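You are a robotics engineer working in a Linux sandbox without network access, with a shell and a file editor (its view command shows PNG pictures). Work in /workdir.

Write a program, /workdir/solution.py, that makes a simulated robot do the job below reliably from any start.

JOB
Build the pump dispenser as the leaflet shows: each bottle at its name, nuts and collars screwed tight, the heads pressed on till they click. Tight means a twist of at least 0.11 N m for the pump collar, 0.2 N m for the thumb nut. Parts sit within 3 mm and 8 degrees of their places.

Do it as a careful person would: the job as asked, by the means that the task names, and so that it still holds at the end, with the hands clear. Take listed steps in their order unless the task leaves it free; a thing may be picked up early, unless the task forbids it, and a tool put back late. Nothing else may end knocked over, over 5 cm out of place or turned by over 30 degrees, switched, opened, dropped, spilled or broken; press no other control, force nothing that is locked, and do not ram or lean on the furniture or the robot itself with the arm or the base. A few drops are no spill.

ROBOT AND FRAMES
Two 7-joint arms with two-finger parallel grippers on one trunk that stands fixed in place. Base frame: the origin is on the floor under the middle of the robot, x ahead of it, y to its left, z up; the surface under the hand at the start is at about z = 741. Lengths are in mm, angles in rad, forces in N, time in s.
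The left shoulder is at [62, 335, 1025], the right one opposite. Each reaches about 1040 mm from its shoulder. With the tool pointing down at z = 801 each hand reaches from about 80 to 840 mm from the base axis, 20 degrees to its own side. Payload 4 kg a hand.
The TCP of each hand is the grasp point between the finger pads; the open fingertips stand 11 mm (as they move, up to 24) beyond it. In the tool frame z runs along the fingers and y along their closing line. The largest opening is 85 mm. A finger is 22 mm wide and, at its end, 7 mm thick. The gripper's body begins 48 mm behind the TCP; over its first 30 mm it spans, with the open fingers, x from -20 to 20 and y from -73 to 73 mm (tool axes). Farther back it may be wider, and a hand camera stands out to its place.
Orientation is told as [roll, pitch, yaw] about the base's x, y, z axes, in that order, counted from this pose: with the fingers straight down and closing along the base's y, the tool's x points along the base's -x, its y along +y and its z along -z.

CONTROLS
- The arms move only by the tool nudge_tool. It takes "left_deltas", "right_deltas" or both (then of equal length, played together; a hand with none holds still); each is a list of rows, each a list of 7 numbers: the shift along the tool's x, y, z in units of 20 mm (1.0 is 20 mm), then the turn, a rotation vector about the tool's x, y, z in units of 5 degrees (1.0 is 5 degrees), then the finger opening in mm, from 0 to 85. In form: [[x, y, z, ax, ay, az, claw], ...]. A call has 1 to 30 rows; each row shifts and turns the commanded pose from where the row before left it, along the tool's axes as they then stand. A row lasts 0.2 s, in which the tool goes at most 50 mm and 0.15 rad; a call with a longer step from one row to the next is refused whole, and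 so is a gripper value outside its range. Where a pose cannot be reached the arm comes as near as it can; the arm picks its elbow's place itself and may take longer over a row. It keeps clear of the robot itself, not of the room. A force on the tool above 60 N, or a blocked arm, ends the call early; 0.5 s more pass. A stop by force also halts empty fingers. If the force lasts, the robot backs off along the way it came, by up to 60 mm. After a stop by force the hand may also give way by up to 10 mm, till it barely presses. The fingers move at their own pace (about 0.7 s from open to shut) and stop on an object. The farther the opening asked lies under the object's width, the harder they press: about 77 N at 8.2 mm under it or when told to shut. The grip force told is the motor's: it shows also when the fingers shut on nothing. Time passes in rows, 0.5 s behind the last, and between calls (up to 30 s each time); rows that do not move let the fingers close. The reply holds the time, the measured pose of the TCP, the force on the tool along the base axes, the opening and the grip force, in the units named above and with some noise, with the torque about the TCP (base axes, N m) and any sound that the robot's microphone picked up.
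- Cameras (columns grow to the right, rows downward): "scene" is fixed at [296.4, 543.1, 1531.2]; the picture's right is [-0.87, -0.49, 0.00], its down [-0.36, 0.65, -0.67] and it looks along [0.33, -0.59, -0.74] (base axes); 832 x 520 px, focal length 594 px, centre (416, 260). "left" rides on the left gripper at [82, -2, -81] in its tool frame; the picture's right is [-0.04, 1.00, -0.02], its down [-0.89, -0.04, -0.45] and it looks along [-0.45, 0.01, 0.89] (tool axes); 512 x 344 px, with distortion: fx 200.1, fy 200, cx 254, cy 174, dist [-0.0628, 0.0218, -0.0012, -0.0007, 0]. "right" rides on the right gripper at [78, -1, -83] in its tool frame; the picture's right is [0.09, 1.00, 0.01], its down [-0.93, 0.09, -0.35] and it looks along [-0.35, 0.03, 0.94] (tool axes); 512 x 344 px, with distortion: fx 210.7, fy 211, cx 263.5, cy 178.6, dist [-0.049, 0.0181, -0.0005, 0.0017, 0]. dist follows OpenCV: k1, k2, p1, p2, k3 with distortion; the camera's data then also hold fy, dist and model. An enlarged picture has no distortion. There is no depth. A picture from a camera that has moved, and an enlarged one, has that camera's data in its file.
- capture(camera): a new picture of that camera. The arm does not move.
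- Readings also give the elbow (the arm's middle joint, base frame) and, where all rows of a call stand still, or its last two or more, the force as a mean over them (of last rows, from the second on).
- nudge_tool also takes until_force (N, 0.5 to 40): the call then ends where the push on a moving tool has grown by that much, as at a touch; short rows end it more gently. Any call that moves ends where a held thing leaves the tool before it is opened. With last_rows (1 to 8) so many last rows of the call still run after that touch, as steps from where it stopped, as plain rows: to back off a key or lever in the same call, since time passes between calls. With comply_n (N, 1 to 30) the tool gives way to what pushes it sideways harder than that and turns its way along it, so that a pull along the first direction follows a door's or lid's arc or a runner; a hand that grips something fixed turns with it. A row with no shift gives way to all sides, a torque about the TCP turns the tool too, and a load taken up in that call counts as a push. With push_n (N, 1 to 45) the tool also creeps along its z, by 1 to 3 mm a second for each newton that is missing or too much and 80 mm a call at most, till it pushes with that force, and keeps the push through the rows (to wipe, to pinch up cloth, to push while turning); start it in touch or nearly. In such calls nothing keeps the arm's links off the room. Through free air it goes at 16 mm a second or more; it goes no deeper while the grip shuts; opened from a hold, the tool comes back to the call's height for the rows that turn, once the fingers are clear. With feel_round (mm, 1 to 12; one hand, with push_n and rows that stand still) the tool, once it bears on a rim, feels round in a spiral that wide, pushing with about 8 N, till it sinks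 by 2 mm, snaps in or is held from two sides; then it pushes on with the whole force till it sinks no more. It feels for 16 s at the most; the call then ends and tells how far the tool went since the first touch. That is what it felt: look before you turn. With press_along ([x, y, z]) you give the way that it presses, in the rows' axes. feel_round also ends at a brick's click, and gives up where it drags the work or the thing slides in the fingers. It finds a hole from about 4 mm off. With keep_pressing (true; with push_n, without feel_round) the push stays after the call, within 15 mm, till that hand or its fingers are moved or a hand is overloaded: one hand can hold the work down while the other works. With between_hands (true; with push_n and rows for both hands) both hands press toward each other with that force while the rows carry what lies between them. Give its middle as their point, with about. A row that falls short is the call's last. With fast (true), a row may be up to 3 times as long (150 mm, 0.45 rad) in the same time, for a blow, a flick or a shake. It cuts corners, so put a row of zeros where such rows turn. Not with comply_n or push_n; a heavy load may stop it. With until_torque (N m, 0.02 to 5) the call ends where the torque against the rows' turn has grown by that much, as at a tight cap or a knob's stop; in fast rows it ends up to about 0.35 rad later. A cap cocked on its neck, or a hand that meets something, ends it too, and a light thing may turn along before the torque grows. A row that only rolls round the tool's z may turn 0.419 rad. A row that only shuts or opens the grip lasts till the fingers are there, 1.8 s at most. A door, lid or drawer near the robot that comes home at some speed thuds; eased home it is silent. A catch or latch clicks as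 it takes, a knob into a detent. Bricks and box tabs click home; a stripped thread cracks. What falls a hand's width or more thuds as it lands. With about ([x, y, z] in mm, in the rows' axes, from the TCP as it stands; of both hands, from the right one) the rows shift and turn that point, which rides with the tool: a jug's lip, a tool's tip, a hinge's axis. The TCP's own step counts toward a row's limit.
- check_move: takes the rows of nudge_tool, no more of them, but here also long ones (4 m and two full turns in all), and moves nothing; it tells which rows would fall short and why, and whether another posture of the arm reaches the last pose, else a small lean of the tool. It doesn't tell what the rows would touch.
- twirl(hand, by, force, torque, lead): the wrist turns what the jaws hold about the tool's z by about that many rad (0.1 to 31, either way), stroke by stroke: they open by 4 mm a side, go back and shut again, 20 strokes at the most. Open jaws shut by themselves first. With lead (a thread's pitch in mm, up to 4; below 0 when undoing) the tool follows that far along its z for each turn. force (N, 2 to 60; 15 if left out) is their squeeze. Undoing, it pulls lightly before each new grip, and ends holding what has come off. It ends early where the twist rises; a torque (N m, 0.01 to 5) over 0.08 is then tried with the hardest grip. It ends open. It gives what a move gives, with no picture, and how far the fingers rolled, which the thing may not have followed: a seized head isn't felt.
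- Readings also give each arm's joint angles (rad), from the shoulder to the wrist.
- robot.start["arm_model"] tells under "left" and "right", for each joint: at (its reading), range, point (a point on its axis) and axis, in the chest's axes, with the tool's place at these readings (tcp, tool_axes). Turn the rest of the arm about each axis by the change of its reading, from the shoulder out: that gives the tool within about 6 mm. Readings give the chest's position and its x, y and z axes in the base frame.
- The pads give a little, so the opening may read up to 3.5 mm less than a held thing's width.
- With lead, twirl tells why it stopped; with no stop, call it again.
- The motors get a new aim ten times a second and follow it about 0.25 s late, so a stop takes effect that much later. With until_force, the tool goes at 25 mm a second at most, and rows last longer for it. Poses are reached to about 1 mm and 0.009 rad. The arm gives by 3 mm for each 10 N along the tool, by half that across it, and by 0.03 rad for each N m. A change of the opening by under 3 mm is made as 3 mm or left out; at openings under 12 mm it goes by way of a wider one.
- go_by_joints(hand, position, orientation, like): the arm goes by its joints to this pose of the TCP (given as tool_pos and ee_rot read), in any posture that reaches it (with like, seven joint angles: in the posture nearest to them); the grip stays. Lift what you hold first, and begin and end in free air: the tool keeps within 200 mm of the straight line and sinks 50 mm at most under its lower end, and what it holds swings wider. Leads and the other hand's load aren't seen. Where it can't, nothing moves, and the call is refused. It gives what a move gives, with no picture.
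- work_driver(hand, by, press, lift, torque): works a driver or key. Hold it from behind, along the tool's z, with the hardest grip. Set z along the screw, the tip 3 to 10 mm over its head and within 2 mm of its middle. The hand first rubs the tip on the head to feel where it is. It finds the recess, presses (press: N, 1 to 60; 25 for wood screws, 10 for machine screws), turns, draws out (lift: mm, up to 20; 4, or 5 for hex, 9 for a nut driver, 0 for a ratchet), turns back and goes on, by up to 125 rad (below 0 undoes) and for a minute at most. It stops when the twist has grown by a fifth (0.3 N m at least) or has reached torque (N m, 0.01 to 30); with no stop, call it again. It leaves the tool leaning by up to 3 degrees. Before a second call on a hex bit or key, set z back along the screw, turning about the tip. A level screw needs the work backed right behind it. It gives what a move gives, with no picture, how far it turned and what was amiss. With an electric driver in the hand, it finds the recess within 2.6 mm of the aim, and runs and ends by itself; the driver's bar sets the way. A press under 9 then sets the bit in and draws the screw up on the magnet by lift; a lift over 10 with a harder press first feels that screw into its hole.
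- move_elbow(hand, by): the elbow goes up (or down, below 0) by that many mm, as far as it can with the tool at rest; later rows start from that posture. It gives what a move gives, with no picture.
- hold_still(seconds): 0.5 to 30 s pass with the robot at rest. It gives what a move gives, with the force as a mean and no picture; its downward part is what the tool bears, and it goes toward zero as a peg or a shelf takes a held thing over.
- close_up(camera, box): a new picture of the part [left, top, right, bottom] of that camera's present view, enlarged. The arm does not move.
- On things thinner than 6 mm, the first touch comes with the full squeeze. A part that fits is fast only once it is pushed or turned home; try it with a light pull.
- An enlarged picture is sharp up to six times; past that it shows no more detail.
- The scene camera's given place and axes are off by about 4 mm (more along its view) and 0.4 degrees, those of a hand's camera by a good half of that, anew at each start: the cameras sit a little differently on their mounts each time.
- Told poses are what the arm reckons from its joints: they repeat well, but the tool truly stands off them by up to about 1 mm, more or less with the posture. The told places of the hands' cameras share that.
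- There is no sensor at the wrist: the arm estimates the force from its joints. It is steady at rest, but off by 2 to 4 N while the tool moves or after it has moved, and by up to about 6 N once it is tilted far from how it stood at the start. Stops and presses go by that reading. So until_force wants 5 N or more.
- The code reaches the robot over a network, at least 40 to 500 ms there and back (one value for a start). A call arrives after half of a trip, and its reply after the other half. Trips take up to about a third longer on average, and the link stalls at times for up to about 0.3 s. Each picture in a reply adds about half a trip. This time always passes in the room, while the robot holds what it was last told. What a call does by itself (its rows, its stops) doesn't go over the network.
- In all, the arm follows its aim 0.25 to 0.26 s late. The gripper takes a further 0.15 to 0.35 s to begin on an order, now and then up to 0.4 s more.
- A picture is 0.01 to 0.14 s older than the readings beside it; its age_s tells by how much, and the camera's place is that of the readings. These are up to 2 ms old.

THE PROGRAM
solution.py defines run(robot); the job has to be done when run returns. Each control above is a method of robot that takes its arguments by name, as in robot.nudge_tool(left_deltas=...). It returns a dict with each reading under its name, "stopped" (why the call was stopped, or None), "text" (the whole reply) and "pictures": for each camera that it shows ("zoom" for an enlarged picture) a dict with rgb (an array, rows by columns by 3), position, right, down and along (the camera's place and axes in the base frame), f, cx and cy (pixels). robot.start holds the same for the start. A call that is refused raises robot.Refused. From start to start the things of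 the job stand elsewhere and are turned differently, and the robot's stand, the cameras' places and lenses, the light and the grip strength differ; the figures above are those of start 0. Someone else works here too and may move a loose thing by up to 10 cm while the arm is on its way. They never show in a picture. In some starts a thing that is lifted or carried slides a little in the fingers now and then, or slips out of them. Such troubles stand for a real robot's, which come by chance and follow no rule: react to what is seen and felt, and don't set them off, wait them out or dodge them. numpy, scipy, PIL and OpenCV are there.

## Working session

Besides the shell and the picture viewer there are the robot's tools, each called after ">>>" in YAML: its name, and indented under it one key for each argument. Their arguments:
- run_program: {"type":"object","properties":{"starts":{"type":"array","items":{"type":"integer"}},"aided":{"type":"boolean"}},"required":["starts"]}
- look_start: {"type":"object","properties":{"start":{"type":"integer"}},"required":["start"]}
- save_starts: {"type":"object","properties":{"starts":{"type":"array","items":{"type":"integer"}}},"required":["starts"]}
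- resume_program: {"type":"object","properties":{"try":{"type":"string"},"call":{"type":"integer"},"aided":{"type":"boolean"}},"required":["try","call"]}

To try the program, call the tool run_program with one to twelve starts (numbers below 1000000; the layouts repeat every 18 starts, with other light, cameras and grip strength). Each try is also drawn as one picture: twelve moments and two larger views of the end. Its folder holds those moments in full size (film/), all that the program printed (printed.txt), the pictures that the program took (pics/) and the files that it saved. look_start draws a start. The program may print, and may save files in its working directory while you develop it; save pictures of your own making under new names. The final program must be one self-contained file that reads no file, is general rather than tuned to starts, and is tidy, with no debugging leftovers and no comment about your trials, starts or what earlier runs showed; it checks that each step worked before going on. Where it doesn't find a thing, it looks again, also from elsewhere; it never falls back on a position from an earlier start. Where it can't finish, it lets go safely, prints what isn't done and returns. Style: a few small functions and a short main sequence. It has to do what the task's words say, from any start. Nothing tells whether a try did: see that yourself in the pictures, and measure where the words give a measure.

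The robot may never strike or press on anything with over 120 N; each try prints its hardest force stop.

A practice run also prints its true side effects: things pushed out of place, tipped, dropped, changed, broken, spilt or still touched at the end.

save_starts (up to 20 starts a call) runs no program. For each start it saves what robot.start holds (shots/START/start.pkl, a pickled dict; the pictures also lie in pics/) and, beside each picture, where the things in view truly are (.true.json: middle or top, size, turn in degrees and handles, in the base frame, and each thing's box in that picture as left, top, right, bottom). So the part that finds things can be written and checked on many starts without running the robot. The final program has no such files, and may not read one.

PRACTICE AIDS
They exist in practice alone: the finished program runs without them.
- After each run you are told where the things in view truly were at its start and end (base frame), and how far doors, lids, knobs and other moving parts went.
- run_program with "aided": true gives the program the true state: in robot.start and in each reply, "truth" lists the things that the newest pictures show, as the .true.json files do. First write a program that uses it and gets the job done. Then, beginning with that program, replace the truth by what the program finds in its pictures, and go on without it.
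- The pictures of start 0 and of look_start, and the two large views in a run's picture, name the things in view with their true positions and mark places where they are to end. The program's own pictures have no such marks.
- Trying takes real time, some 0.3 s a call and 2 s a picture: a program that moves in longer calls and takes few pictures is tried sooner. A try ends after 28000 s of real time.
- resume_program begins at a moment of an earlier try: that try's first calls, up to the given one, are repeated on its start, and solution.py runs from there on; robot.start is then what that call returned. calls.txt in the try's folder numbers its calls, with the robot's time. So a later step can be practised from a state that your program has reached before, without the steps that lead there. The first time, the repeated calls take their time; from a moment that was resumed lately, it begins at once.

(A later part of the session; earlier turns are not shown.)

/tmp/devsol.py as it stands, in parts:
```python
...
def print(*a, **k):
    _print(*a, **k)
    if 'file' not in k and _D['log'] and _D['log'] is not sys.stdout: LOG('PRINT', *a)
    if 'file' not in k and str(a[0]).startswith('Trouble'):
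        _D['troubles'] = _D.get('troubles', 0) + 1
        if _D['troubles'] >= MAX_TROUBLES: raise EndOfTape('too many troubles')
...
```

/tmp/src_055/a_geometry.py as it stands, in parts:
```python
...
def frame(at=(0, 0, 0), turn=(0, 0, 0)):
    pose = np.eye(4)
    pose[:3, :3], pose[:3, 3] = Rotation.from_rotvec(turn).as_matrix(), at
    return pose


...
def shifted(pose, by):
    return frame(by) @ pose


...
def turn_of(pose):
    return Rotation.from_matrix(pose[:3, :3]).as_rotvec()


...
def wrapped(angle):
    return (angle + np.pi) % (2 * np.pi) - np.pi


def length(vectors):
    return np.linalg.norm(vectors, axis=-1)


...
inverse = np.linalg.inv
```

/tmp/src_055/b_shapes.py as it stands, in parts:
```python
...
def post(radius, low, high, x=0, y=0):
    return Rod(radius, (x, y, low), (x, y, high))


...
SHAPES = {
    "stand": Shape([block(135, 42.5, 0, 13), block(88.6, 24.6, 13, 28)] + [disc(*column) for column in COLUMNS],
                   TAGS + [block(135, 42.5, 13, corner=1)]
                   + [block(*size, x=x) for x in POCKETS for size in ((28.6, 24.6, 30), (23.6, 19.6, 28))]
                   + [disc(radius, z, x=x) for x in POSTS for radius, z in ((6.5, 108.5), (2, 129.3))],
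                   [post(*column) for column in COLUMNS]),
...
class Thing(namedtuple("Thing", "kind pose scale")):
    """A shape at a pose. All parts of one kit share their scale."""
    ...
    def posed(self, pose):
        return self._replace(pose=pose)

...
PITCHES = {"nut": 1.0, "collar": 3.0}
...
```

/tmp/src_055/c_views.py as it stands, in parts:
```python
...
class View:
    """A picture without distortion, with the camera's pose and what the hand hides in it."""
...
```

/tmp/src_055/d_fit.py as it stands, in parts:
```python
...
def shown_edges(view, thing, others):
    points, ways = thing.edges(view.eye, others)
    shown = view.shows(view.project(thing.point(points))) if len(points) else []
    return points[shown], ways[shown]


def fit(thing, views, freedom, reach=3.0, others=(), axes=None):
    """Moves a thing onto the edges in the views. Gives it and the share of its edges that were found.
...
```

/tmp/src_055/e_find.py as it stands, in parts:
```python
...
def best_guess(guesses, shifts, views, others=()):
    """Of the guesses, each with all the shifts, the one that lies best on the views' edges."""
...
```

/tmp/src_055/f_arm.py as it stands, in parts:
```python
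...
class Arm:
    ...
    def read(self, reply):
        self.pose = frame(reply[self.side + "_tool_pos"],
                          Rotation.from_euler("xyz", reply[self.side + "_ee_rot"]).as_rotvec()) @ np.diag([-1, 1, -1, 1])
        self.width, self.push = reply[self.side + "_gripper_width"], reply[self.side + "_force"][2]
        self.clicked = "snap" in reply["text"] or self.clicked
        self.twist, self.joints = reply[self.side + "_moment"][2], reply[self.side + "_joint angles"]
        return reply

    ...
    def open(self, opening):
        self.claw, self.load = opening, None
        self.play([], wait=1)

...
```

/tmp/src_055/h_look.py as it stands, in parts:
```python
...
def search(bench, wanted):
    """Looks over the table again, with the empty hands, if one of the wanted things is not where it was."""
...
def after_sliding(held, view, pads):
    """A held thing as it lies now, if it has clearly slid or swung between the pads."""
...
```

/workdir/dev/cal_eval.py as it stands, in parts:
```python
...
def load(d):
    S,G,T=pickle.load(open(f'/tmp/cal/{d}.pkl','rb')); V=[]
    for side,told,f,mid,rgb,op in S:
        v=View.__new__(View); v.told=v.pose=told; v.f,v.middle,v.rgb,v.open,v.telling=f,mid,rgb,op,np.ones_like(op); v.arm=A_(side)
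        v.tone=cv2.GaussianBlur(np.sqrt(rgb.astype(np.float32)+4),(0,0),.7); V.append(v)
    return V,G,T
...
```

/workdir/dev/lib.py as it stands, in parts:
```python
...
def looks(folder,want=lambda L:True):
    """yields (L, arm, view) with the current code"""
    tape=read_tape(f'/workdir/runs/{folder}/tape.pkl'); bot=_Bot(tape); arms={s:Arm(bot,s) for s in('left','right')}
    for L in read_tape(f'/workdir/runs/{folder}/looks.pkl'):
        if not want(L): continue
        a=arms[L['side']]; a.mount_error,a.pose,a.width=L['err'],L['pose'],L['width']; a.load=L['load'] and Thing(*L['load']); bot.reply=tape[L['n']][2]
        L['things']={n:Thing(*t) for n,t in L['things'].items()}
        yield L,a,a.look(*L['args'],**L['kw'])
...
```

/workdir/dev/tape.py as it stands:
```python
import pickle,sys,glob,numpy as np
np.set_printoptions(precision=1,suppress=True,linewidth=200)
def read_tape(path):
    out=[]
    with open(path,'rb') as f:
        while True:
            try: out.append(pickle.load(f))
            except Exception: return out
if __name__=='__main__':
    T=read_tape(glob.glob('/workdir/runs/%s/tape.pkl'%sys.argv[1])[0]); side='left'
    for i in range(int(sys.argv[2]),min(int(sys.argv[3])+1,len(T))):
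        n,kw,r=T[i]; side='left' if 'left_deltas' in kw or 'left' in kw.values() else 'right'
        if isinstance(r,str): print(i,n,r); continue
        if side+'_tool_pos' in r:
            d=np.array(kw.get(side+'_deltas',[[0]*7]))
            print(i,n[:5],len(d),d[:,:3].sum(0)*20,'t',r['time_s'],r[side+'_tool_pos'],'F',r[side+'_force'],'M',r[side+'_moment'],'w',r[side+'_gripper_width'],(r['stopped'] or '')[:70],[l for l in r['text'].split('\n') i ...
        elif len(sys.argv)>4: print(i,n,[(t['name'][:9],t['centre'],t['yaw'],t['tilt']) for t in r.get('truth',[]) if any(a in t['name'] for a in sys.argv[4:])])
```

```bash
cd /workdir && for d in runs/044_* runs/056_*; do echo "$(basename $d): long nudges: $(awk '{d=$2-p; if ($4=="nudge_tool" && d>16 && d<19 && q!="capture") printf "%s ", $1; p=$2; q=$4}' $d/calls.txt) first twirl at $(grep -m1 twirl $d/calls.txt | cut -d' ' -f1) zooms before: $(awk '/twirl/{exit} /close_up/{n++} END{print n}' $d/calls.txt) caps $(awk '/twirl/{exit} /capture/{n++} END{print n}' $d/calls.txt)"; done; sed -n '/INSERT/,+14p' runs/053_start1012/log.txt | head -32 | cut -c1-220
```

```text
044_start1000: long nudges:  first twirl at 168 zooms before: 22 caps 18
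044_start1001: long nudges: 545 581 614  first twirl at 179 zooms before: 24 caps 18
044_start1002: long nudges: 526 613 649 730  first twirl at 175 zooms before: 22 caps 18
044_start1003: long nudges:  first twirl at 170 zooms before: 22 caps 18
044_start1004: long nudges: 558 590 647  first twirl at 220 zooms before: 28 caps 18
044_start1005: long nudges: 547 579 611  first twirl at 218 zooms before: 22 caps 36
044_start1006: long nudges: 295 619 643  first twirl at 179 zooms before: 24 caps 18
044_start1007: long nudges: 519 572 606  first twirl at 166 zooms before: 22 caps 18
044_start1008: long nudges: 505 538 627  first twirl at 165 zooms before: 22 caps 18
044_start1009: long nudges: 538 566 593  first twirl at 170 zooms before: 22 caps 18
044_start1010: long nudges: 517 545 579  first twirl at 167 zooms before: 22 caps 18
044_start1011: long nudges:  first twirl at 193 zooms before: 24 caps 18
056_start1024: long nudges: 338 350 413 639 699 757 815 821  first twirl at 193 zooms before: 26 caps 18
056_start1025: long nudges: 496 558 629 878 931 972  first twirl at 170 zooms before: 22 caps 18
056_start1026: long nudges: 89 99 621 657 694  first twirl at 269 zooms before: 33 caps 36
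056_start1027: long nudges: 495 538 581  first twirl at 167 zooms before: 22 caps 18
056_start1028: long nudges: 362 532 569 606  first twirl at 163 zooms before: 22 caps 18
056_start1029: long nudges: 603  first twirl at 188 zooms before: 24 caps 18
056_start1030: long nudges:  first twirl at 171 zooms before: 22 caps 18
056_start1031: long nudges: 519 560  first twirl at 179 zooms before: 24 caps 18
056_start1032: long nudges: 489 531 576  first twirl at 172 zooms before: 22 caps 18
056_start1033: long nudges: 86 153 165  first twirl at 296 zooms before: 37 caps 36
056_start1034: long nudges: 504 546 586  first twirl at 172 zooms before: 22 caps 18
056_start1035: long nudges: 507 543 587  first twirl at 170 zooms before: 22 caps 18
  67  160.8 INSERT left bottle 1 -60 False
  69  166.0    hand bottle shift [0.  0.7 0. ] turn [0.  0.2 0.1] share 0.69
  69  166.0    hand bottle shift [0.  0.7 0. ] turn [0.  0.2 0.1] share 0.69
  69  166.0       true in tool [-6.2  0.1 54.8] yaw 119 tilt 0
  70  166.0    see stand@[670.2 -33.8 745.4] y-91.0 l0.0 moved [-0.3  0.3  0. ] 0.2 share 0.68
  72  170.8    feel True off [ 0.8 -0.3  4.9] push 2.0
  76  175.7    see bottle@[672.7  29.9 760.3] y89.1 l0.0 moved [0.5 0.2 0. ] 0.1 share 0.83
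  76  175.7 FIT_PART bottle 2 bottle 0
  76  175.7 PICK_UP bottle 2 left side75 tilt15
  78  178.5    see bottle@[767.5 141.7 745.4] y-89.9 l0.0 moved [0.4 0.2 0. ] 0.6 share 0.83
  80  182.2    feel False off [0.8 0.3 1.1] push 1.4
  82  184.9    shut 24.0 at [763.3 142.9 875.8] roll -0.1
  85  187.9 INSERT left bottle 2 0 False
  87  194.2    hand bottle shift [-0.2  0.1 -0.5] turn [-0.2  0.3 -0.1] share 0.86
  87  194.2    hand bottle shift [-0.1  0.1 -0.6] turn [-0.2  0.3 -0.1] share 0.87
 106  222.0 INSERT left bottle 3 60 False
 108  229.4    hand bottle shift [-0.7 -0.1 -0.2] turn [-0.1  0.3 -0.1] share 0.91
 108  229.4    hand bottle shift [-0.8 -0.1 -0. ] turn [-0.1  0.3 -0. ] share 0.92
 108  229.4       true in tool [-14.1   0.1  54.8] yaw -75 tilt 0
 109  229.4    see stand@[670.4 -33.5 745.4] y-91.1 l0.0 moved [-0.4 -0.5  0. ] 0.0 share 0.58
 113  236.5    feel False off [0.  0.1 5. ] push 7.9
 117  241.6    see bottle@[669.5 -97.1 760.3] y-91.4 l0.0 moved [0.3 0.2 0. ] -0.3 share 0.77
 117  241.6 FIT_PART bar 1 bar 0
 117  241.6 PICK_UP bar 1 right side0 tilt7
 120  251.8    see bar@[473.   73.7 758.6] y43.4 l1.0 moved [-0.3  0.1 -0.9] -0.0 share 0.99
 122  255.6    feel False off [ 1.1 -0.1  0.1] push -0.1
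 125  259.5    shut 40.5 at [472.   72.6 783. ] roll -0.2
 128  262.9 INSERT right bar 1 0 False
 130  265.9    hand bar shift [-0.  -0.3 -0.1] turn [-0. -0.  0.] share 0.95
 130  265.9    hand bar shift [-0.  -0.3 -0.1] turn [-0. -0.  0.] share 0.95
 149  300.6 INSERT left nut 1 -116 False
 151  305.1    hand nut shift [-0.   0.2  0.1] turn [-0.1  0.1 -0. ] share 0.83
```

```bash
cd /workdir && for p in "053_start1013 bottle.2" "053_start1022 bottle.[23]" "046_start1008 bottle.3" "054_start1022 bottle.2"; do set -- $p; echo == $1; awk -v pat="$2" '/INSERT/{on=($0~pat)} /FIT_PART/{on=0} on' runs/$1/log.txt | uniq | cut -c1-150 | grep -v "^ *$" | sed -E 's/  +/ /g'; done; sed -n 60,150p dev/hooks.py
```

```text
== 053_start1013
 140 403.7 INSERT left bottle 2 0 False
 142 411.8 hand bottle shift [ 0.1 -0.1 0.2] turn [-0. -0.3 0. ] share 0.58
 142 411.8 hand bottle shift [-5.2 -0.3 9.5] turn [-0.1 4.7 0. ] share 0.62
 142 411.8 true in tool [-24.1 0.2 49.4] yaw -126 tilt 1
 143 411.8 see stand@[652.6 -88.2 731.3] y-84.6 l0.0 moved [-0.4 -1.2 -0. ] -0.2 share 0.71
 146 416.5 feel True off [-0.5 -0.3 19.1] push 3.0
 149 420.1 nudges [+4 z885.1 F8]
 149 420.1 INSERT left bottle 2 0 True
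 151 421.9 hand bottle shift [-0. -0.1 0.1] turn [-0. 0. -0.] share 0.42
 151 421.9 hand bottle shift [-5.1 -0.4 8.9] turn [0. 4.8 0. ] share 0.63
 151 421.9 true in tool [-24.3 0.3 49.6] yaw -126 tilt 1
 152 421.9 see stand@[652.6 -87.9 731.3] y-84.6 l0.0 moved [ 0. 0.3 -0. ] 0.0 share 0.71
 156 428.3 feel True off [-0.1 -0.4 10.6] push 3.1
 159 447.3 nudges [+4 z887.2 F7] [+4 z887.1 F12]
 159 447.3 round ['the left tool went since the first touch: [5.2, 9.9, -4.1]']
 164 452.6 nudges [-3 z883.0 F5]
 164 452.6 see bottle@[651.8 -85.8 745.5] y94.8 l0.0 moved [-5.8 -7.8 0. ] -0.6 share 0.43
== 053_start1022
 118 236.9 INSERT left bottle 2 0 False
 120 243.7 hand bottle shift [-0.3 0.4 -0.1] turn [ 0.3 -0. 0.2] share 0.67
 120 243.7 hand bottle shift [ 0.5 -0.6 -2.3] turn [0.3 0.2 0.3] share 0.86
 120 243.7 true in tool [-15.9 -0.1 48.9] yaw -62 tilt 0
 121 243.7 see stand@[ 647.9 -100.7 730.8] y-81.3 l0.0 moved [-0.1 -0.5 0. ] -0.1 share 0.66
 125 249.8 feel True off [-0.3 0.1 17.5] push 0.6
 130 255.4 nudges [+4 z874.6 F6] [+4 z874.6 F10] [-3 z874.5 F6]
 130 255.4 INSERT left bottle 2 0 True
 132 257.2 hand bottle shift [-0.1 0.3 -0.1] turn [ 0.4 -0. 0.2] share 0.70
 132 257.2 hand bottle shift [ 1. -0.5 -2.4] turn [ 0.1 -0. 0.3] share 0.90
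 132 257.2 true in tool [-16.2 0.2 48.8] yaw -63 tilt 0
 133 257.2 see stand@[ 648. -100.6 730.8] y-81.3 l0.0 moved [0.1 0.1 0. ] 0.0 share 0.65
 137 263.5 feel True off [-1.1 0.3 17.4] push 0.8
 140 271.2 nudges [+4 z874.5 F6] [+4 z874.5 F10]
 140 271.2 round ['the left tool went since the first touch: [-1.1, -0.6, -12.3]']
 140 271.2 ! nudge_tool stopped in row 2 (left hand): it sank and bears again, or is held from two sides; the commanded pose is now the measured o
 144 275.7 see bottle@[ 647.8 -100.2 744. ] y101.1 l0.0 moved [1.7 1.4 0. ] 2.3 share 0.73
 153 289.2 INSERT left bottle 3 60 False
 155 296.6 hand bottle shift [-0.6 -0.3 0. ] turn [ 0.1 -0.8 -0.1] share 0.52
 155 296.6 hand bottle shift [-1.4 -0.4 -1.5] turn [ 0. -0.1 0. ] share 0.75
 155 296.6 true in tool [-11.2 0.3 50.2] yaw -53 tilt 1
 156 296.6 see stand@[648. -99.9 730.8] y-81.1 l0.0 moved [0.2 0.4 0. ] 0.1 share 0.49
 160 302.7 feel True off [-0.7 0.5 20.2] push 0.7
 165 308.6 nudges [+4 z876.8 F4] [+4 z876.8 F9] [-3 z876.8 F5]
 165 308.6 INSERT left bottle 3 60 True
 167 310.4 hand bottle shift [0. 0.1 0.3] turn [-0.1 -0.4 -0.1] share 0.78
 167 310.4 hand bottle shift [-0.1 0.1 0.4] turn [-0.1 -0.3 -0.1] share 0.78
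 167 310.4 true in tool [-11.5 1. 50.2] yaw -53 tilt 0
 168 310.4 see stand@[ 647.9 -100.1 730.8] y-81.2 l0.0 moved [-0.1 -0.2 0. ] -0.0 share 0.47
 170 314.0 feel True off [-0.4 -0.1 20.4] push 1.1
 173 333.3 nudges [+4 z876.9 F5] [+4 z876.8 F10]
 173 333.3 round ['the left tool went since the first touch: [5.0, -1.5, -1.9]']
 176 336.4 nudges [-3 z874.8 F5]
 176 336.4 INSERT left bottle 3 60 True
 178 338.3 hand bottle shift [-0.4 0.4 0.1] turn [-0.3 -0.2 -0.1] share 0.39
 178 338.3 hand bottle shift [ 0.1 -0.2 1. ] turn [-0.3 -3.9 -0.1] share 0.74
 178 338.3 true in tool [-14.9 1.3 48.7] yaw -53 tilt 5
 179 338.3 see stand@[647.8 -99.6 730.8] y-81.1 l0.0 moved [-0.1 0.4 0. ] 0.0 share 0.50
 181 341.9 feel True off [-0.5 -0.4 18.8] push 0.9
 184 360.9 nudges [+4 z875.9 F5] [+4 z875.9 F10]
 184 360.9 round ['the left tool went since the first touch: [-3.9, 0.8, -0.9]']
 187 364.3 nudges [-3 z874.9 F6]
 187 364.3 SET_DOWN left
 189 371.4 hand bottle shift [-0.3 0. -0. ] turn [0.2 0.2 0. ] share 0.70
 189 371.4 hand bottle shift [-0.6 0.1 0.3] turn [0.2 0.3 0. ] share 0.69
 189 371.4 true in tool [-13.5 0.5 48.9] yaw -53 tilt 1
 192 376.7 feel False off [1. 0. 2.2] push 3.1
 194 379.3 PRINT Trouble: the bottle 3 does not go into its place
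 194 379.3 WITHDRAW
 249 540.6 INSERT left bottle 3 60 False
 251 548.5 hand bottle shift [ 0. -0.2 0.2] turn [-0. 0.5 0. ] share 0.71
 251 548.5 hand bottle shift [ 0.8 -0.2 -2.1] turn [-0. 0.5 0.1] share 0.83
 251 548.5 true in tool [-9.5 0.8 51.2] yaw -15 tilt 1
 252 548.5 see stand@[648.1 -99.3 730.8] y-81.2 l0.0 moved [1.9 0.2 0. ] 0.1 share 0.67
 256 554.9 feel False off [ 0.4 -0.1 5.2] push 6.3
 260 560.0 see bottle@[ 657.2 -155.2 744. ] y-78.7 l0.0 moved [-0.1 0.1 0. ] 2.5 share 0.81
== 046_start1008
 107 227.4 INSERT left bottle 3 60 False
 109 233.4 hand bottle shift [0.5 1. 0.4] turn [-0.3 0.2 0.1] share 0.49
 109 233.4 hand bottle shift [ 0.2 -0.1 -1.8] turn [-0.2 2.4 0.1] share 0.65
 109 233.4 true in tool [-12.6 0.6 52.8] yaw -71 tilt 1
 110 233.4 see stand@[672.9 -33.1 740.4] y-91.2 l0.0 moved [-0.8 0.8 0. ] 0.1 share 0.71
 114 240.0 feel True off [ 0.3 -0.7 22.9] push -0.2
 118 245.0 nudges [+4 z898.4 F4] [+4 z898.4 F8]
 118 245.0 INSERT left bottle 3 60 True
 120 246.9 hand bottle shift [-0. 0.4 -0.3] turn [-0.3 0.2 0. ] share 0.64
 120 246.9 hand bottle shift [ 4. 0.2 -3.9] turn [-0. -2.4 -0.1] share 0.53
 120 246.9 true in tool [-12.8 0.4 53.3] yaw -71 tilt 2
 121 246.9 see stand@[672.8 -33.3 740.4] y-91.2 l0.0 moved [-0.1 -0.2 0. ] -0.0 share 0.72
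 125 253.3 feel True off [ 0.1 -0.7 23.3] push 1.9
 128 272.8 nudges [+4 z898.4 F6] [+4 z898.1 F10]
 128 272.8 round ['the left tool went since the first touch: [3.1, 4.7, 0.0]']
 130 275.2 INSERT left bottle 3 60 True
 132 277.2 hand bottle shift [ 0.3 -0.3 0. ] turn [-0.1 0.1 -0.1] share 0.65
 132 277.2 hand bottle shift [ 0.8 -0. -0.3] turn [-0.5 1.3 -0.2] share 0.73
 132 277.2 true in tool [-12.6 0.4 52.9] yaw -71 tilt 2
 133 277.2 see stand@[674.1 -31.5 740.4] y-93.6 l0.0 moved [1.3 1.8 0. ] -2.4 share 0.73
 135 281.3 feel True off [ 1.1 -0.2 23.2] push 1.3
 138 300.6 nudges [+4 z898.5 F5] [+4 z898.5 F9]
 138 300.6 round ['the left tool went since the first touch: [4.4, -2.8, 0.8]']
 140 303.0 SET_DOWN left
 142 308.9 hand bottle shift [-0.1 0.4 -0.1] turn [-0.1 -0.1 -0.2] share 0.41
 142 308.9 hand bottle shift [ 0.3 0.4 -2.9] turn [ 0.3 -0.9 0.2] share 0.58
 142 308.9 true in tool [-12.3 -0.2 50.9] yaw -74 tilt 2
 144 313.3 feel True off [ 0.2 -0. 6.3] push 1.8
 146 316.3 PRINT Trouble: the bottle 3 does not go into its place
 146 316.3 WITHDRAW
 201 481.8 INSERT left bottle 3 60 False
 203 487.9 hand bottle shift [-0.1 -0.7 0.1] turn [ 0.1 0.1 -0.3] share 0.80
 203 487.9 hand bottle shift [-0.2 -0.7 0.2] turn [ 0.1 0.2 -0.3] share 0.80
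 203 487.9 true in tool [-11.4 -0. 53.8] yaw -29 tilt 0
 204 487.9 see stand@[674.3 -35.2 740.4] y-98.5 l0.0 moved [2.4 0.7 0. ] -1.0 share 0.66
 208 495.2 feel False off [ 0.8 -0. 4.6] push 4.9
 212 500.4 see bottle@[666.1 -96.9 754.9] y80.1 l0.0 moved [ 0.2 -0.1 0. ] -1.3 share 0.91
== 054_start1022
 103 211.2 INSERT left bottle 2 0 False
 105 217.6 hand bottle shift [-0.5 -0. -0.7] turn [-0. 0.4 0.1] share 0.65
 105 217.6 hand bottle shift [-0.5 0.3 -1.1] turn [0.1 0.5 0.1] share 0.79
 105 217.6 true in tool [-18. 1. 48.6] yaw -64 tilt 0
 106 217.6 see stand@[ 651.4 -100.5 732. ] y-78.4 l0.0 moved [-0.1 0.7 0. ] 0.0 share 0.80
 108 221.2 feel True off [ 0.1 0.4 18.3] push 1.4
 113 226.7 nudges [+4 z876.0 F6] [+4 z875.9 F10] [-3 z876.0 F7]
 113 226.7 INSERT left bottle 2 0 True
 115 228.5 hand bottle shift [ 0. 0.5 -0.1] turn [ 0. -0.1 0.1] share 0.77
 115 228.5 hand bottle shift [ 0.1 0.5 -0.3] turn [ 0. -0.1 0.1] share 0.78
 115 228.5 true in tool [-18. 0.7 49.3] yaw -65 tilt 0
 116 228.5 see stand@[ 651.5 -100.7 732. ] y-78.5 l0.0 moved [ 0.1 -0.2 0. ] -0.0 share 0.78
 118 232.2 feel True off [-0. -0.4 18.3] push 0.7
 121 251.2 nudges [+4 z876.0 F5] [+4 z875.9 F10]
 121 251.2 round ['the left tool went since the first touch: [6.2, 3.1, -1.8]']
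 123 253.4 INSERT left bottle 2 0 True
 125 255.3 hand bottle shift [ 0.1 -0.1 0.2] turn [-0.1 -0.7 -0.1] share 0.52
 125 255.3 hand bottle shift [ 0.1 -0.2 0.1] turn [ 0.1 -3.5 0.2] share 0.81
 125 255.3 true in tool [-20.3 1.2 48. ] yaw -64 tilt 3
 126 255.3 see stand@[ 651.5 -100.7 732. ] y-78.5 l0.0 moved [-0. -0. 0.] -0.0 share 0.78
 129 260.1 feel True off [-0.1 0.4 18. ] push 0.6
 132 277.3 nudges [+4 z875.6 F5] [+4 z875.5 F9]
 132 277.3 round ['the left tool went since the first touch: [0.1, -1.7, -12.8]']
 132 277.3 ! nudge_tool stopped in row 2 (left hand): it sank and bears again, or is held from two sides; the commanded pose is now the measured o
 136 281.9 see bottle@[ 651.3 -100.8 745.2] y98.6 l0.0 moved [0.1 1.6 0. ] -2.9 share 0.79
 136 281.9 DONE bottle 2
        if any(length(c - h) < 25 for h in hands): continue
        if not any(k['name'] == t['name'] and length(c - k['centre']) < 12 and abs(k['tilt'] - t['tilt']) < 10 for k in known):
            known.append(t)
            if sum(k['name'] == t['name'] for k in known) > {'dip': 3, 'pum': 3, 'thu': 2}.get(t['name'][:3], 1) and not (b and any(length(x.middle - c) < 16 and abs(np.degrees(x.lean) - t['tilt']) < 10 for x in b.things.values())):
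                LOG('TRUTH', t['name'], t['centre'], 'yaw', t['yaw'], 'tilt', t['tilt'])
def _desc(x):
    if isinstance(x, Thing): return '%s@%s y%.1f l%.1f' % (x.kind, x.at if x.stands else x.middle, np.degrees(x.yaw if abs(x.pose[2, 2]) > .9 else heading(x.pose[:, 2])), np.degrees(x.lean))
    if isinstance(x, Plan): return '%s side%d tilt%d' % (x.arm.side, round(np.degrees(wrapped(heading(x.grip[:, 1]) + np.pi / 2))), round(np.degrees(np.arctan2(x.grip[2, 0], -x.grip[2, 2]))))
    if isinstance(x, Arm): return x.side
    if type(x) is tuple and len(x) == 2: return '%s %.2f' % (_desc(x[0]), x[1])
    if isinstance(x, (str, int, float, bool, np.bool_)): return str(x)
    return ''
def _trace(name, result=False):
    f = globals()[name]
    def g(*a, **k):
        if a and isinstance(a[0], Bench): _D['bench'] = a[0]
        LOG(name.upper(), *filter(None, map(_desc, a)))
        r = f(*a, **k)
        if result: LOG('  ->', _desc(r))
        return r
    globals()[name] = g
def _overlay(view, things, others, label):
    if not _D['draw']: return
    im = (255 * (view.rgb / 255.) ** .75).astype('u1')[:, :, ::-1].copy()
    im[(view.open == 0) & (np.indices(view.open.shape).sum(0) % 6 == 0)] = (255, 0, 255)
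    for t, col in zip(things, ((0, 0, 255), (0, 255, 0))):
        p, w = shown_edges(view, t, others)
        for u in view.project(t.point(p)): cv2.circle(im, tuple(int(v) for v in np.round(u)), 1, col, -1)
    cv2.putText(im, '%d %s' % (_D['n'], label), (4, 16), 0, .55, (255, 255, 0), 2)
    os.makedirs(_D['dir'] + '/dbg', exist_ok=True)
    cv2.imwrite(_D['dir'] + '/dbg/%04d_%s.jpg' % (_D['n'], label.split()[0] + '_' + things[0].kind), im)
_fit = fit
def fit(thing, views, freedom, reach=3.0, others=(), axes=None):
    r = _fit(thing, views, freedom, reach, others, axes)
    if axes is not None and len(views) == 1:
        if freedom[0] > 1: thing = _D['held']
        if freedom[0] == 1: thing = thing.posed(axes)
        _D['held'] = thing
        d = inverse(axes) @ r[0].pose @ inverse(thing.pose) @ axes
        LOG('   hand', thing.kind, 'shift', d[:3, 3], 'turn', np.degrees(turn_of(d)), 'share %.2f' % r[1])
        for t in _D['truth'] if freedom[0] >= 1 else []:
            if length(np.array(t['centre']) - thing.middle) < 30 and {'pump': 'dip'}.get(thing.kind, thing.kind) in t['name']:
                LOG('      true in tool', apply(inverse(axes), t['centre']), 'yaw %d' % np.degrees(wrapped(np.radians(t['yaw']) - heading(axes[:, 0]))), 'tilt', t['tilt'])
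        _overlay(views[0], [thing, r[0]], others, '%s %.2f' % ('slid' if freedom[0] > 1 else 'hand', r[1]))
    return r
_recognise = recognise
def recognise(guess, views, spread, swing, others=(), level=False):
    r = _recognise(guess, views, spread, swing, others, level)
    if len(views) == 1:
        LOG('   see', _desc(r[0]), 'moved', r[0].at - guess.at, '%.1f' % np.degrees(wrapped(r[0].yaw - guess.yaw)), 'share %.2f' % r[1])
        _overlay(views[0], [guess, r[0]], others, 'see %.2f' % r[1])
    return r
_find = find
def find(sample, *a, **k):
    r = _find(sample, *a, **k); 
    if len(a) < 4 or k: LOG('   find', *['%s %.2f |' % (_desc(t), s) for t, s in sorted(r, key=lambda p: -p[1])[:4 if a[1] > 5 else 1]])
    return r
_suspects = suspects
def suspects(*a):
    t0 = time.time(); r = _suspects(*a); LOG('   suspects %.0fs' % (time.time() - t0), *['%s %.2f |' % (_desc(t), s) for t, s in r[:3]]); return r
_feel = Arm.feel_to
def _feel_to(s, goal, *a, **k):
    r = _feel(s, goal, *a, **k); LOG('   feel', r, 'off', s.pose[:3, 3] - goal[:3, 3], 'push', s.push); return r
Arm.feel_to = _feel_to
_unfold = Arm.unfold
def _unfold2(s): LOG('   ! UNFOLD', s.side, s.joints); _unfold(s)
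Arm.unfold = _unfold2
_shut = Arm.shut
def _shut2(s): _shut(s); LOG('   shut', s.width, 'at', s.pose[:3, 3], 'roll %.1f' % s.joints[6])
Arm.shut = _shut2
_nudge = Arm.nudge
def _nudge2(s, down=0., turn=0.):
    r = _nudge(s, down, turn); _D.setdefault('nud', []).append('%.2f' % s.twist if turn else '[%+d z%.1f F%.0f%s]' % (down, s.pose[2, 3], s.push, ' SNAP' * ('snap' in r['text'])))
    return r
Arm.nudge = _nudge2
for _n in 'take_stock survey pick_up set_down draw_stand_near insert screw_down fit_part withdraw park steady_stand track_down rake_out aim_nozzle'.split():
    if _n in globals(): _trace(_n)
for _n in 'tighten'.split():
    if _n in globals(): _trace(_n, True)
_look = Arm.look
def _look2(s, *a, **k):
    v = _look(s, *a, **k); b = _D['bench']
    with open(_D['dir'] + '/looks.pkl', 'ab') as f:
        pickle.dump(dict(n=_D['n'], side=s.side, err=s.mount_error, pose=s.pose, width=s.width, load=s.load and tuple(s.load), args=a, kw=k,
                         things={n: tuple(t) for n, t in b.things.items()}, missing=set(b.missing), seats=dict(b.seats), table=b.table, truth=_D['truth']), f)
    return v
Arm.look = _look2
_run = run
def run(robot):
    _D['log'] = open('log.txt', 'w'); t0 = time.time()
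    tape = read_tape('/workdir/runs/%s/tape.pkl' % RESUME[0]) if RESUME else None
```

```bash
cd /workdir && cat > /tmp/k0.py <<'E'
# cache: every look at a load in insert, with the outcome
exec(open('/workdir/dev/lib.py').read())
import re
out=[]
for d in sorted(glob.glob('runs/04[678]_*')+glob.glob('runs/05[2-5]_*')):
    d=d[5:]; log=open(f'runs/{d}/log.txt').read().split('\n'); res={}
    for i,l in enumerate(log):
        if ' INSERT ' in l and 'head' not in l:
            n=None
            for m in log[i+1:i+14]:
                if ' hand ' in m and n is None: n=int(m.split()[0])
                if 'DROP' in m or 'Trouble' in m: break
                if ' feel ' in m and n:
                    res[n]=(l.split()[-1]=='True',[float(x) for x in re.search(r'\[(.*)\]',m).group(1).split()]); break
    X={L['n']:(L,v,a.held,a.pose.copy()) for L,a,v in looks(d,lambda L:L['load'] and (L['n'] in res or L['n']-1 in res))}
    for n,r in res.items():
        if n not in X or n+1 not in X: continue
        pk=lambda v:dict(pose=v.pose,f=v.f,middle=v.middle,rgb=cv2.imencode('.png',v.rgb)[1],open=np.packbits(v.open),shape=v.open.shape)
        L,v,held,P=X[n]; out.append(dict(d=d,n=n,retry=r[0],off=r[1],view=pk(v),wide=pk(X[n+1][1]),held=tuple(held),pose=P,side=L['side'],things={k:tuple(t) for k,t in L['things'].items()},seats=L['seats'],truth=L['truth']))
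pickle.dump(out,open('/tmp/holds.pkl','wb')); print(len(out))
E
time python3 /tmp/k0.py
cat > dev/holds.py <<'E'
exec(open('/workdir/dev/lib.py').read())
def mk(p):
    v=View.__new__(View); v.pose=v.told=p['pose']; v.f,v.middle=p['f'],p['middle']; v.rgb=cv2.imdecode(p['rgb'],1)
    v.open=np.unpackbits(p['open'])[:np.prod(p['shape'])].reshape(p['shape']); v.telling=np.ones_like(v.open)
    v.tone=cv2.GaussianBlur(np.sqrt(v.rgb.astype(np.float32)+4),(0,0),.7); return v
H=pickle.load(open('/tmp/holds.pkl','rb'))
E
cat > /tmp/k1.py <<'E'
exec(open('/workdir/dev/holds.py').read())
SHAPES['bottle foot']=SHAPES['bottle']._replace(rims=SHAPES['bottle'].rims[3:],rods=[post(2.5,2,40,x,y) for x in (-20.5,20.5) for y in (-16.5,16.5)])
R=[]
for h in H:
    held=Thing(*h['held'])
    if held.kind!='bottle' or h['retry']: continue
    v=mk(h['view']); pads=h['pose']@frame((0,0,10)); used=after_sliding(held,v,pads)
    free,s=fit(held,[v],(3,2,3,.5,3,3,0),2.5,axes=pads); sight=free.at-v.eye; free2=free.posed(shifted(free.pose,sight*(held.at-free.at)[2]/sight[2]))
    foot,s2=fit(used._replace(kind='bottle foot'),[v],(1.5,1.5,0,0,0,2,0),2.5)
    st=Thing(*h['things']['stand']); D=lambda t:np.r_[((t.at-used.at+[*h['off'][:2],0])@st.pose[:3,:3])[:2],np.degrees(wrapped(t.yaw-used.yaw))]
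    R.append((h['off'][2]>12,'%s %4d tilt %2.0f off %s | free %s dz %.1f %.2f | foot %s %.2f n%d'%(h['d'][:3]+h['d'][9:],h['n'],np.degrees(np.arcsin(h['pose'][2,0])),D(used)[:2].round(1),D(free2).round(1),(free.at-held.at)[2],s,D(foot).round(1),s2,len(shown_edges(v,foot,())[0])),D(free2),D(foot),D(used)))
for f,t,*_ in sorted(R,key=lambda r:(r[0],r[1])): print('FAIL' if f else 'ok  ',t)
E
python3 /tmp/k1.py | sed -E 's/  +/ /g; s/\[ /[/g' | awk 'NR%2==0 || /FAIL/'
```

```text
334
ok 0461002 86 tilt 0 off [0.2 0.1] | free [0.2 0.3 0.2] dz -0.6 0.85 | foot [0.2 0.1 0.1] 1.00 n47
ok 0461003 68 tilt 7 off [0.2 0.6] | free [0.2 0.3 0.6] dz 1.5 0.93 | foot [0.2 0.6 0. ] 1.00 n46
ok 0461003 110 tilt 7 off [-0.3 0.6] | free [-0.2 0.2 -0.2] dz 1.2 0.88 | foot [-0.3 0.5 -0.1] 1.00 n46
ok 0461005 85 tilt 22 off [-0. 0.6] | free [-0.1 0.5 0.1] dz 1.1 0.92 | foot [-0. 0.6 -0.3] 1.00 n39
ok 0461006 70 tilt 23 off [0.5 0.4] | free [0.6 0.4 0.3] dz -0.3 0.89 | foot [0.6 0.4 0.5] 0.88 n40
ok 0461006 109 tilt 22 off [0.8 0.9] | free [0.8 0.9 0.2] dz 0.3 0.89 | foot [0.8 0.9 0.2] 1.00 n43
ok 0461008 88 tilt 15 off [1.1 0.8] | free [1.1 0.9 0.6] dz -0.2 0.87 | foot [1.1 0.9 0.1] 1.00 n45
ok 0461011 83 tilt 7 off [-0.5 0.2] | free [-0.5 0.2 0.3] dz -0.0 0.76 | foot [-0.5 0.2 0.4] 0.77 n71
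ok 0461011 123 tilt 23 off [0.9 0.8] | free [0.9 0.8 0.1] dz 0.7 0.92 | foot [1. 0.9 0.4] 1.00 n40
ok 0471002 86 tilt 0 off [0.2 0.1] | free [0.2 0.3 0.2] dz -0.6 0.85 | foot [0.2 0.1 0.1] 1.00 n47
ok 0481002 69 tilt -0 off [0.1 0.3] | free [-0.1 0.6 0. ] dz -0.7 0.86 | foot [0. 0.4 -0.1] 0.88 n74
ok 0481002 107 tilt 8 off [0.5 0.3] | free [0.6 0.5 -0.1] dz -0.7 0.88 | foot [0.7 0.3 -0.9] 0.90 n73
ok 0521000 376 tilt 7 off [-0.4 0.1] | free [-0.1 -0.4 0.9] dz -0.2 0.73 | foot [-0.4 0.1 0.1] 1.00 n47
ok 0521001 148 tilt -0 off [0.1 0.1] | free [-0.1 0.2 -0.5] dz 0.5 0.80 | foot [0.1 0.1 0. ] 0.00 n12
ok 0521001 348 tilt 8 off [-0.4 0.9] | free [-0.2 0.9 0.9] dz -0.1 0.89 | foot [-0.3 0.9 0.6] 1.00 n45
ok 0531012 87 tilt 15 off [0.1 0.1] | free [0.1 0. 0.4] dz 0.7 0.90 | foot [0.1 0.1 0. ] 1.00 n45
ok 0531013 123 tilt 15 off [0.5 0.5] | free [0.5 0.3 0.1] dz 0.8 0.69 | foot [0.5 0.5 0.3] 0.89 n64
ok 0531014 67 tilt 7 off [0.8 0.5] | free [0.9 0.5 -0.1] dz -0.1 0.79 | foot [1.4 0.4 -2.2] 0.88 n66
ok 0531014 104 tilt 23 off [0.4 0.7] | free [0.3 0.7 0.3] dz 0.0 0.90 | foot [0.3 0.8 0.7] 0.98 n43
ok 0531015 88 tilt 15 off [-0. 0.3] | free [-0. 0.3 0.2] dz 0.0 0.93 | foot [-0. 0.3 0.2] 1.00 n67
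ok 0531016 67 tilt 15 off [-0.3 0.5] | free [-0.1 0.7 0.9] dz -0.4 0.94 | foot [-0.2 0.5 0.7] 1.00 n45
ok 0531016 108 tilt 15 off [0.2 0.6] | free [0.2 0.9 0.4] dz -1.0 0.95 | foot [0.2 0.7 0.2] 1.00 n45
ok 0531017 90 tilt 7 off [0.4 0.3] | free [0.4 0. 0.2] dz 0.9 0.85 | foot [0.4 0.3 -0. ] 1.00 n46
ok 0531018 69 tilt 7 off [0.5 0.8] | free [0.5 0.4 -0.9] dz 1.3 0.75 | foot [0.7 0.8 -1.1] 0.88 n73
ok 0531018 182 tilt 0 off [0.2 -0.1] | free [0.1 -0. 0.1] dz -0.3 0.89 | foot [-0. -0. 0.8] 0.97 n37
ok 0531019 88 tilt 7 off [0.5 1.4] | free [0.7 1.3 -1. ] dz -0.2 0.74 | foot [0.6 1.4 -0.6] 0.79 n71
ok 0531020 64 tilt -0 off [-0.3 0.4] | free [-0.4 0.7 -0.2] dz -0.8 0.82 | foot [-0.3 0.5 -0.2] 0.88 n58
ok 0531020 106 tilt 0 off [-0.3 0.8] | free [-0.5 1. 1.5] dz -0.5 0.81 | foot [-0.3 0.8 0.4] 0.91 n57
ok 0531021 90 tilt 8 off [0.4 0.5] | free [0.4 0.4 0. ] dz 0.6 0.90 | foot [0.4 0.5 -0. ] 1.00 n46
ok 0531022 100 tilt 22 off [0.4 -0.3] | free [-0.1 -0.3 -0.5] dz 3.0 0.98 | foot [0.1 -0.1 0.2] 1.00 n23
ok 0531023 67 tilt 22 off [-0.3 0.3] | free [-0.4 0.4 -0.3] dz -0.9 0.84 | foot [-0.3 0.3 -0.7] 0.96 n45
ok 0531023 108 tilt 15 off [0.2 0.4] | free [0.1 0.2 -0.7] dz 0.2 0.88 | foot [0.1 0.3 -0.5] 0.97 n65
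ok 0541000 88 tilt 8 off [0.4 0.6] | free [0.1 -0.3 -0.2] dz 0.1 0.74 | foot [0.3 0.5 -0.1] 1.00 n70
ok 0541001 67 tilt 0 off [0.1 0.2] | free [0.9 0.7 -3. ] dz 1.0 0.78 | foot [0.1 0.3 0.1] 0.93 n35
ok 0541001 108 tilt 7 off [0.4 1.2] | free [0.3 1. -0.1] dz 0.7 0.88 | foot [0.4 1.2 0.2] 0.92 n61
ok 0541015 228 tilt 15 off [0.5 -0. ] | free [0.7 0.1 0.4] dz -0.1 0.96 | foot [0.6 0.1 0.5] 0.98 n60
ok 0541019 214 tilt 8 off [-0.4 0.3] | free [-0.4 0.2 0.3] dz 0.7 0.92 | foot [-0.4 0.4 0.3] 0.98 n60
ok 0541020 137 tilt 7 off [-0.1 0.8] | free [-0.1 0.8 -0.2] dz -0.0 0.89 | foot [-0. 0.8 -0. ] 0.98 n47
ok 0541020 178 tilt 8 off [-0.4 0.1] | free [-0.4 0.1 -0.5] dz -0.3 0.77 | foot [-0.4 0. -0.6] 0.82 n73
ok 0541022 148 tilt 15 off [0.6 0.3] | free [0.8 0.2 -1. ] dz -0.3 0.73 | foot [0.8 0.1 -1.2] 0.81 n63
ok 0551000 86 tilt 8 off [0. 0.2] | free [-0.1 -0.1 -0.1] dz 1.2 0.85 | foot [-0. 0.2 -0. ] 1.00 n67
ok 0551019 69 tilt 0 off [-0.3 0.7] | free [0.1 0.8 -1.6] dz 0.8 0.76 | foot [0. 1. -1.] 0.86 n35
ok 0551019 107 tilt 8 off [0.1 0.5] | free [0. 0.4 -0.5] dz 0.1 0.88 | foot [0.1 0.5 -0. ] 0.97 n61
FAIL 0461008 109 tilt 15 off [0.7 0.3] | free [-0.4 -4.3 0.7] dz 3.0 0.56 | foot [1. 1.4 4.8] 0.84 n61
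FAIL 0531013 142 tilt 30 off [0.3 -0.5] | free [-0.6 -2.1 -0.4] dz 0.1 0.81 | foot [0.3 -0.5 0. ] 0.00 n0
FAIL 0531022 120 tilt 23 off [-0.1 -0.3] | free [-1.5 0.6 -1.9] dz 3.1 0.93 | foot [-1.2 0.9 -1.9] 1.00 n27
FAIL 0531022 155 tilt 15 off [-0.6 -0.6] | free [0.8 1.4 5. ] dz -1.9 0.74 | foot [-0.9 -1. -1.4] 0.82 n44
FAIL 0541015 172 tilt -0 off [0.3 0.2] | free [-0.7 0.1 -4.7] dz 0.6 0.89 | foot [0.2 0.2 0. ] 1.00 n17
FAIL 0541022 105 tilt 22 off [-0.4 0.2] | free [-0.9 0.7 -3.6] dz 1.2 0.94 | foot [-0.6 0.7 -3.9] 1.00 n28
real	0m13.578s
user	0m8.868s
sys	0m2.061s
```

```bash
cd /workdir && cat > /tmp/k2.py <<'E'
exec(open('/workdir/dev/holds.py').read())
R={}
for h in H:
    held=Thing(*h['held'])
    if held.kind=='bottle' or h['retry']: continue
    v=mk(h['view']); pads=h['pose']@frame((0,0,10)); used=after_sliding(held,v,pads); most = 3 if held.kind in PITCHES else 12
    swung = [held.posed(pads @ frame(turn=(0, swing, 0)) @ inverse(pads) @ held.pose) for swing in np.radians(np.arange(-most, most + 1, 1.5))]
    guess = best_guess(swung, np.mgrid[-8:9, 0:1, -8:9].reshape(3, -1).T @ pads[:3, :3].T, [v])
    kept, ks = fit(held, [v], (0.5, 0.5, 0.5, 0.3, 0.5, 0.3, 0), 1.2, axes=pads)
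    slid, ss = fit(guess, [v], (4, 0.5, 4, 0.3, 4, 0.3, 0), 1.5, axes=pads)
    d=lambda t:(lambda D:np.r_[D[:3,3],np.degrees(turn_of(D))[1]])(inverse(pads)@t.pose@inverse(held.pose)@pads)
    T=[t for t in h['truth'] if NAMES[held.kind] in t['name'] and length(held.middle-t['centre'])<30]
    tr=(T[0]['centre']-held.middle)@pads[:3,:3] if T else np.full(3,np.nan)
    R.setdefault(held.kind,[]).append((round(np.degrees(np.arcsin(h['pose'][2,0]))/7.5)*7.5,h['d'][:3]+h['d'][9:],h['n'],h['off'][2],ks,ss,d(slid),length(d(used)-d(slid))<1e-6,tr,T[0]['tilt'] if T else -1))
for k,L in R.items():
    print(k,len(L))
    for t in sorted({r[0] for r in L}):
        A=np.array([r[6] for r in L if r[0]==t]); print('  tilt',t,len(A),'slid mean',A.mean(0),'sd',A.std(0))
    for r in L:
        if r[7] or r[3]>9.5 or length(r[8])>3: print('    ',r[0],r[1],r[2],'above %.1f'%(r[3]-5),'%.2f %.2f'%r[4:6],r[6].round(1),'USED' if r[7] else '','true',r[8].round(1),r[9])
E
python3 /tmp/k2.py | sed -E 's/([^ ])  +/\1 /g; s/\[ /[/g'
```

```text
bar 27
  tilt -7.5 1 slid mean [-0.7 0.3 0.5 -0.3] sd [0. 0. 0. 0.]
  tilt 0.0 12 slid mean [0.1 -0.1 0.3 -0.2] sd [0.2 0.5 0.9 0.2]
  tilt 7.5 5 slid mean [-0.1 -0.2 0.2 -0.2] sd [0.2 0.1 0.9 0.3]
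  tilt 15.0 9 slid mean [-0.2 -0.3 0.9 -0.1] sd [0.5 0.2 1.5 0.4]
     0.0 0531019 169 above 27.4 0.99 0.99 [0.5 0.1 0.1 0.1] true [0.3 0.5 0.2] 0
     15.0 0531020 208 above 28.3 0.96 0.94 [-0.4 0.3 0.9 -0. ] true [-2.4 -0.6 3.4] 3
     15.0 0531021 131 above 3.7 0.89 0.97 [-0.7 -0.4 4.7 -1.1] true [-0.4 -0.5 3.8] 1
nut 50
  tilt -7.5 2 slid mean [-1.6 -0. 1.1 -0.3] sd [0.1 0. 0.9 0.2]
  tilt 0.0 31 slid mean [-1.1 -0.1 1.1 -0.4] sd [0.5 0.5 0.9 0.9]
  tilt 7.5 13 slid mean [-0.5 0.1 0.7 0.2] sd [0.4 0.6 0.7 0.7]
  tilt 15.0 2 slid mean [-0.3 -0.3 -0.4 0.6] sd [0.6 0.4 0.4 0.2]
  tilt 22.5 2 slid mean [-0.4 0.1 0.3 0.7] sd [0.2 0.1 0. 0.3]
     0.0 0461005 148 above 4.9 0.91 0.86 [-0.9 -0.1 0.5 -1. ] true [0.4 0.4 -1. ] 0
     0.0 0521001 564 above 4.8 0.89 0.95 [-1.9 0.3 1.7 0. ] true [-0. 0.4 -0.9] 1
     15.0 0531014 149 above 4.8 0.92 0.94 [0.3 0.1 -0.1 0.4] true [1.2 0.9 -0.7] 0
     0.0 0531022 293 above 7.7 0.95 0.95 [-0.9 -0.3 -1.5 -0.3] true [0.5 1. -0.7] 0
     0.0 0541001 209 above 5.6 0.96 0.95 [-1.2 -0.2 0.8 -0.4] true [0.3 0.8 -2.1] 0
     0.0 0541022 325 above 4.6 1.00 1.00 [-0. 0.5 -0.1 -1.4] true [0.6 1.2 -0.6] 1
pump 71
  tilt -52.5 2 slid mean [-3.6 0.1 3.9 3.7] sd [1. 0.4 2.7 0.3]
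  tilt 7.5 22 slid mean [3.5 -0. 2.8 -3.9] sd [4.6 0.3 5.5 4.1]
  tilt 15.0 27 slid mean [4.5 -0.1 3.3 -3.2] sd [5.3 0.2 6.1 3. ]
  tilt 22.5 13 slid mean [3.4 -0. -3.3 -3. ] sd [4.7 0.2 6. 3.1]
  tilt 30.0 5 slid mean [-0.6 0.1 1.8 -1.9] sd [3.8 0. 4.9 0.8]
  tilt 52.5 1 slid mean [1.2 0.2 -1.3 -10.4] sd [0. 0. 0. 0.]
  tilt 67.5 1 slid mean [-0.6 -0.4 2.1 9.8] sd [0. 0. 0. 0.]
     7.5 0531022 469 above -3.1 0.20 0.55 [4.7 -0.5 10.7 -7.5] USED true [1.6 0. -1.3] 1
     7.5 0531022 490 above -0.7 0.65 0.63 [4.6 0.1 8.8 -9.1] true [1.1 2.2 -1.9] 0
     7.5 0531023 328 above -5.8 0.23 0.74 [-3.9 1. 4.9 -1.7] USED true [-1.6 1.2 0.4] 1
     30.0 0541020 479 above -5.8 0.62 0.77 [-3.8 0.1 6.5 -1.5] USED true [-0.5 -0.5 3.4] 1
collar 69
  tilt -22.5 2 slid mean [-1.1 0. 1.3 -0.2] sd [0.1 0.6 0.8 0.1]
  tilt 0.0 10 slid mean [-1.3 -0.6 1.1 0.5] sd [0.4 0.4 0.5 0.8]
  tilt 7.5 31 slid mean [-1.4 -0.1 1.2 0.5] sd [0.4 0.6 1. 0.6]
  tilt 15.0 18 slid mean [-0.5 -0.2 0.8 -0.4] sd [0.5 0.5 1. 0.4]
  tilt 22.5 6 slid mean [-0.6 -0. 0.9 -1.3] sd [0.6 0.4 0.7 1.9]
  tilt 30.0 2 slid mean [-0.4 -0.2 -0.1 -1.9] sd [0.1 0.3 0.3 0.6]
     7.5 0461003 332 above 5.4 0.97 0.97 [-0.7 -0.5 -0.6 -0.8] true [-0.1 -0.3 -0.9] 0
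     7.5 0461003 437 above 5.4 0.80 0.84 [-2.2 -0.6 1.8 0.9] true [0.5 -0.1 -1.4] 0
     7.5 0461006 394 above 6.8 0.75 0.79 [-1.8 -0.3 1.8 1. ] true [0.3 -0.3 -0.7] 1
     0.0 0461006 459 above 4.7 0.72 0.83 [-2. -0.2 2.1 1.1] true [0.4 -0.3 0. ] 0
     15.0 0461008 479 above 7.7 0.88 0.89 [-0.5 0.2 0.5 -0.5] true [0.1 0.3 -0. ] 0
     0.0 0461008 590 above 7.3 0.86 0.81 [-0.9 -0.4 0.3 1. ] true [1.7 -1.3 -1.4] 0
     7.5 0461011 411 above 5.0 0.70 0.81 [-1.6 0.5 1.7 1. ] true [-0.3 0.8 0.2] 0
     15.0 0461011 468 above 4.6 0.82 0.82 [-0.9 1.1 0.5 -0.6] true [0.2 0.9 -0.9] 0
     7.5 0531012 402 above 5.6 0.82 0.86 [-1.7 0.1 1.2 0.9] true [0.3 0.3 -0.6] 0
     7.5 0531013 406 above 7.6 0.90 0.90 [-0.9 -0.7 1.1 -0.4] true [0.4 0. 0.1] 0
     7.5 0531016 323 above 5.7 0.80 0.84 [-1. 0.4 0.4 0.7] true [0.7 0.4 -0.8] 0
     7.5 0531016 434 above 5.9 0.79 0.89 [-1.1 -0.6 0.4 0.6] true [0.4 0. -1.2] 0
     0.0 0531017 452 above 6.0 0.84 0.83 [-1.1 -0.8 1. 0.9] true [0.3 -0.1 -1.8] 0
     30.0 0531019 386 above 4.9 0.81 0.83 [-0.3 -0.5 -0.4 -2.5] true [1.2 -2. -0.4] 0
     7.5 0531019 495 above 4.9 0.77 0.84 [-1.1 -1. -0.5 1.2] true [1.1 -1.6 -1.1] 0
     7.5 0531020 821 above 5.3 0.84 0.78 [-0.9 -0.1 -0.4 0.7] true [-1.4 0.6 -0.3] 0
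     7.5 0541001 986 above 5.1 0.77 0.86 [-1.5 0.1 0.5 1. ] true [0.1 0.2 -2. ] 0
     7.5 0541020 765 above 5.1 0.77 0.83 [-1.8 0.1 2.1 0.6] true [-0. -0.1 1.3] 0
     15.0 0541022 999 above 6.1 0.84 0.86 [-0.4 -0.3 0.8 -0.6] true [0.4 0.2 -0.5] 0
```

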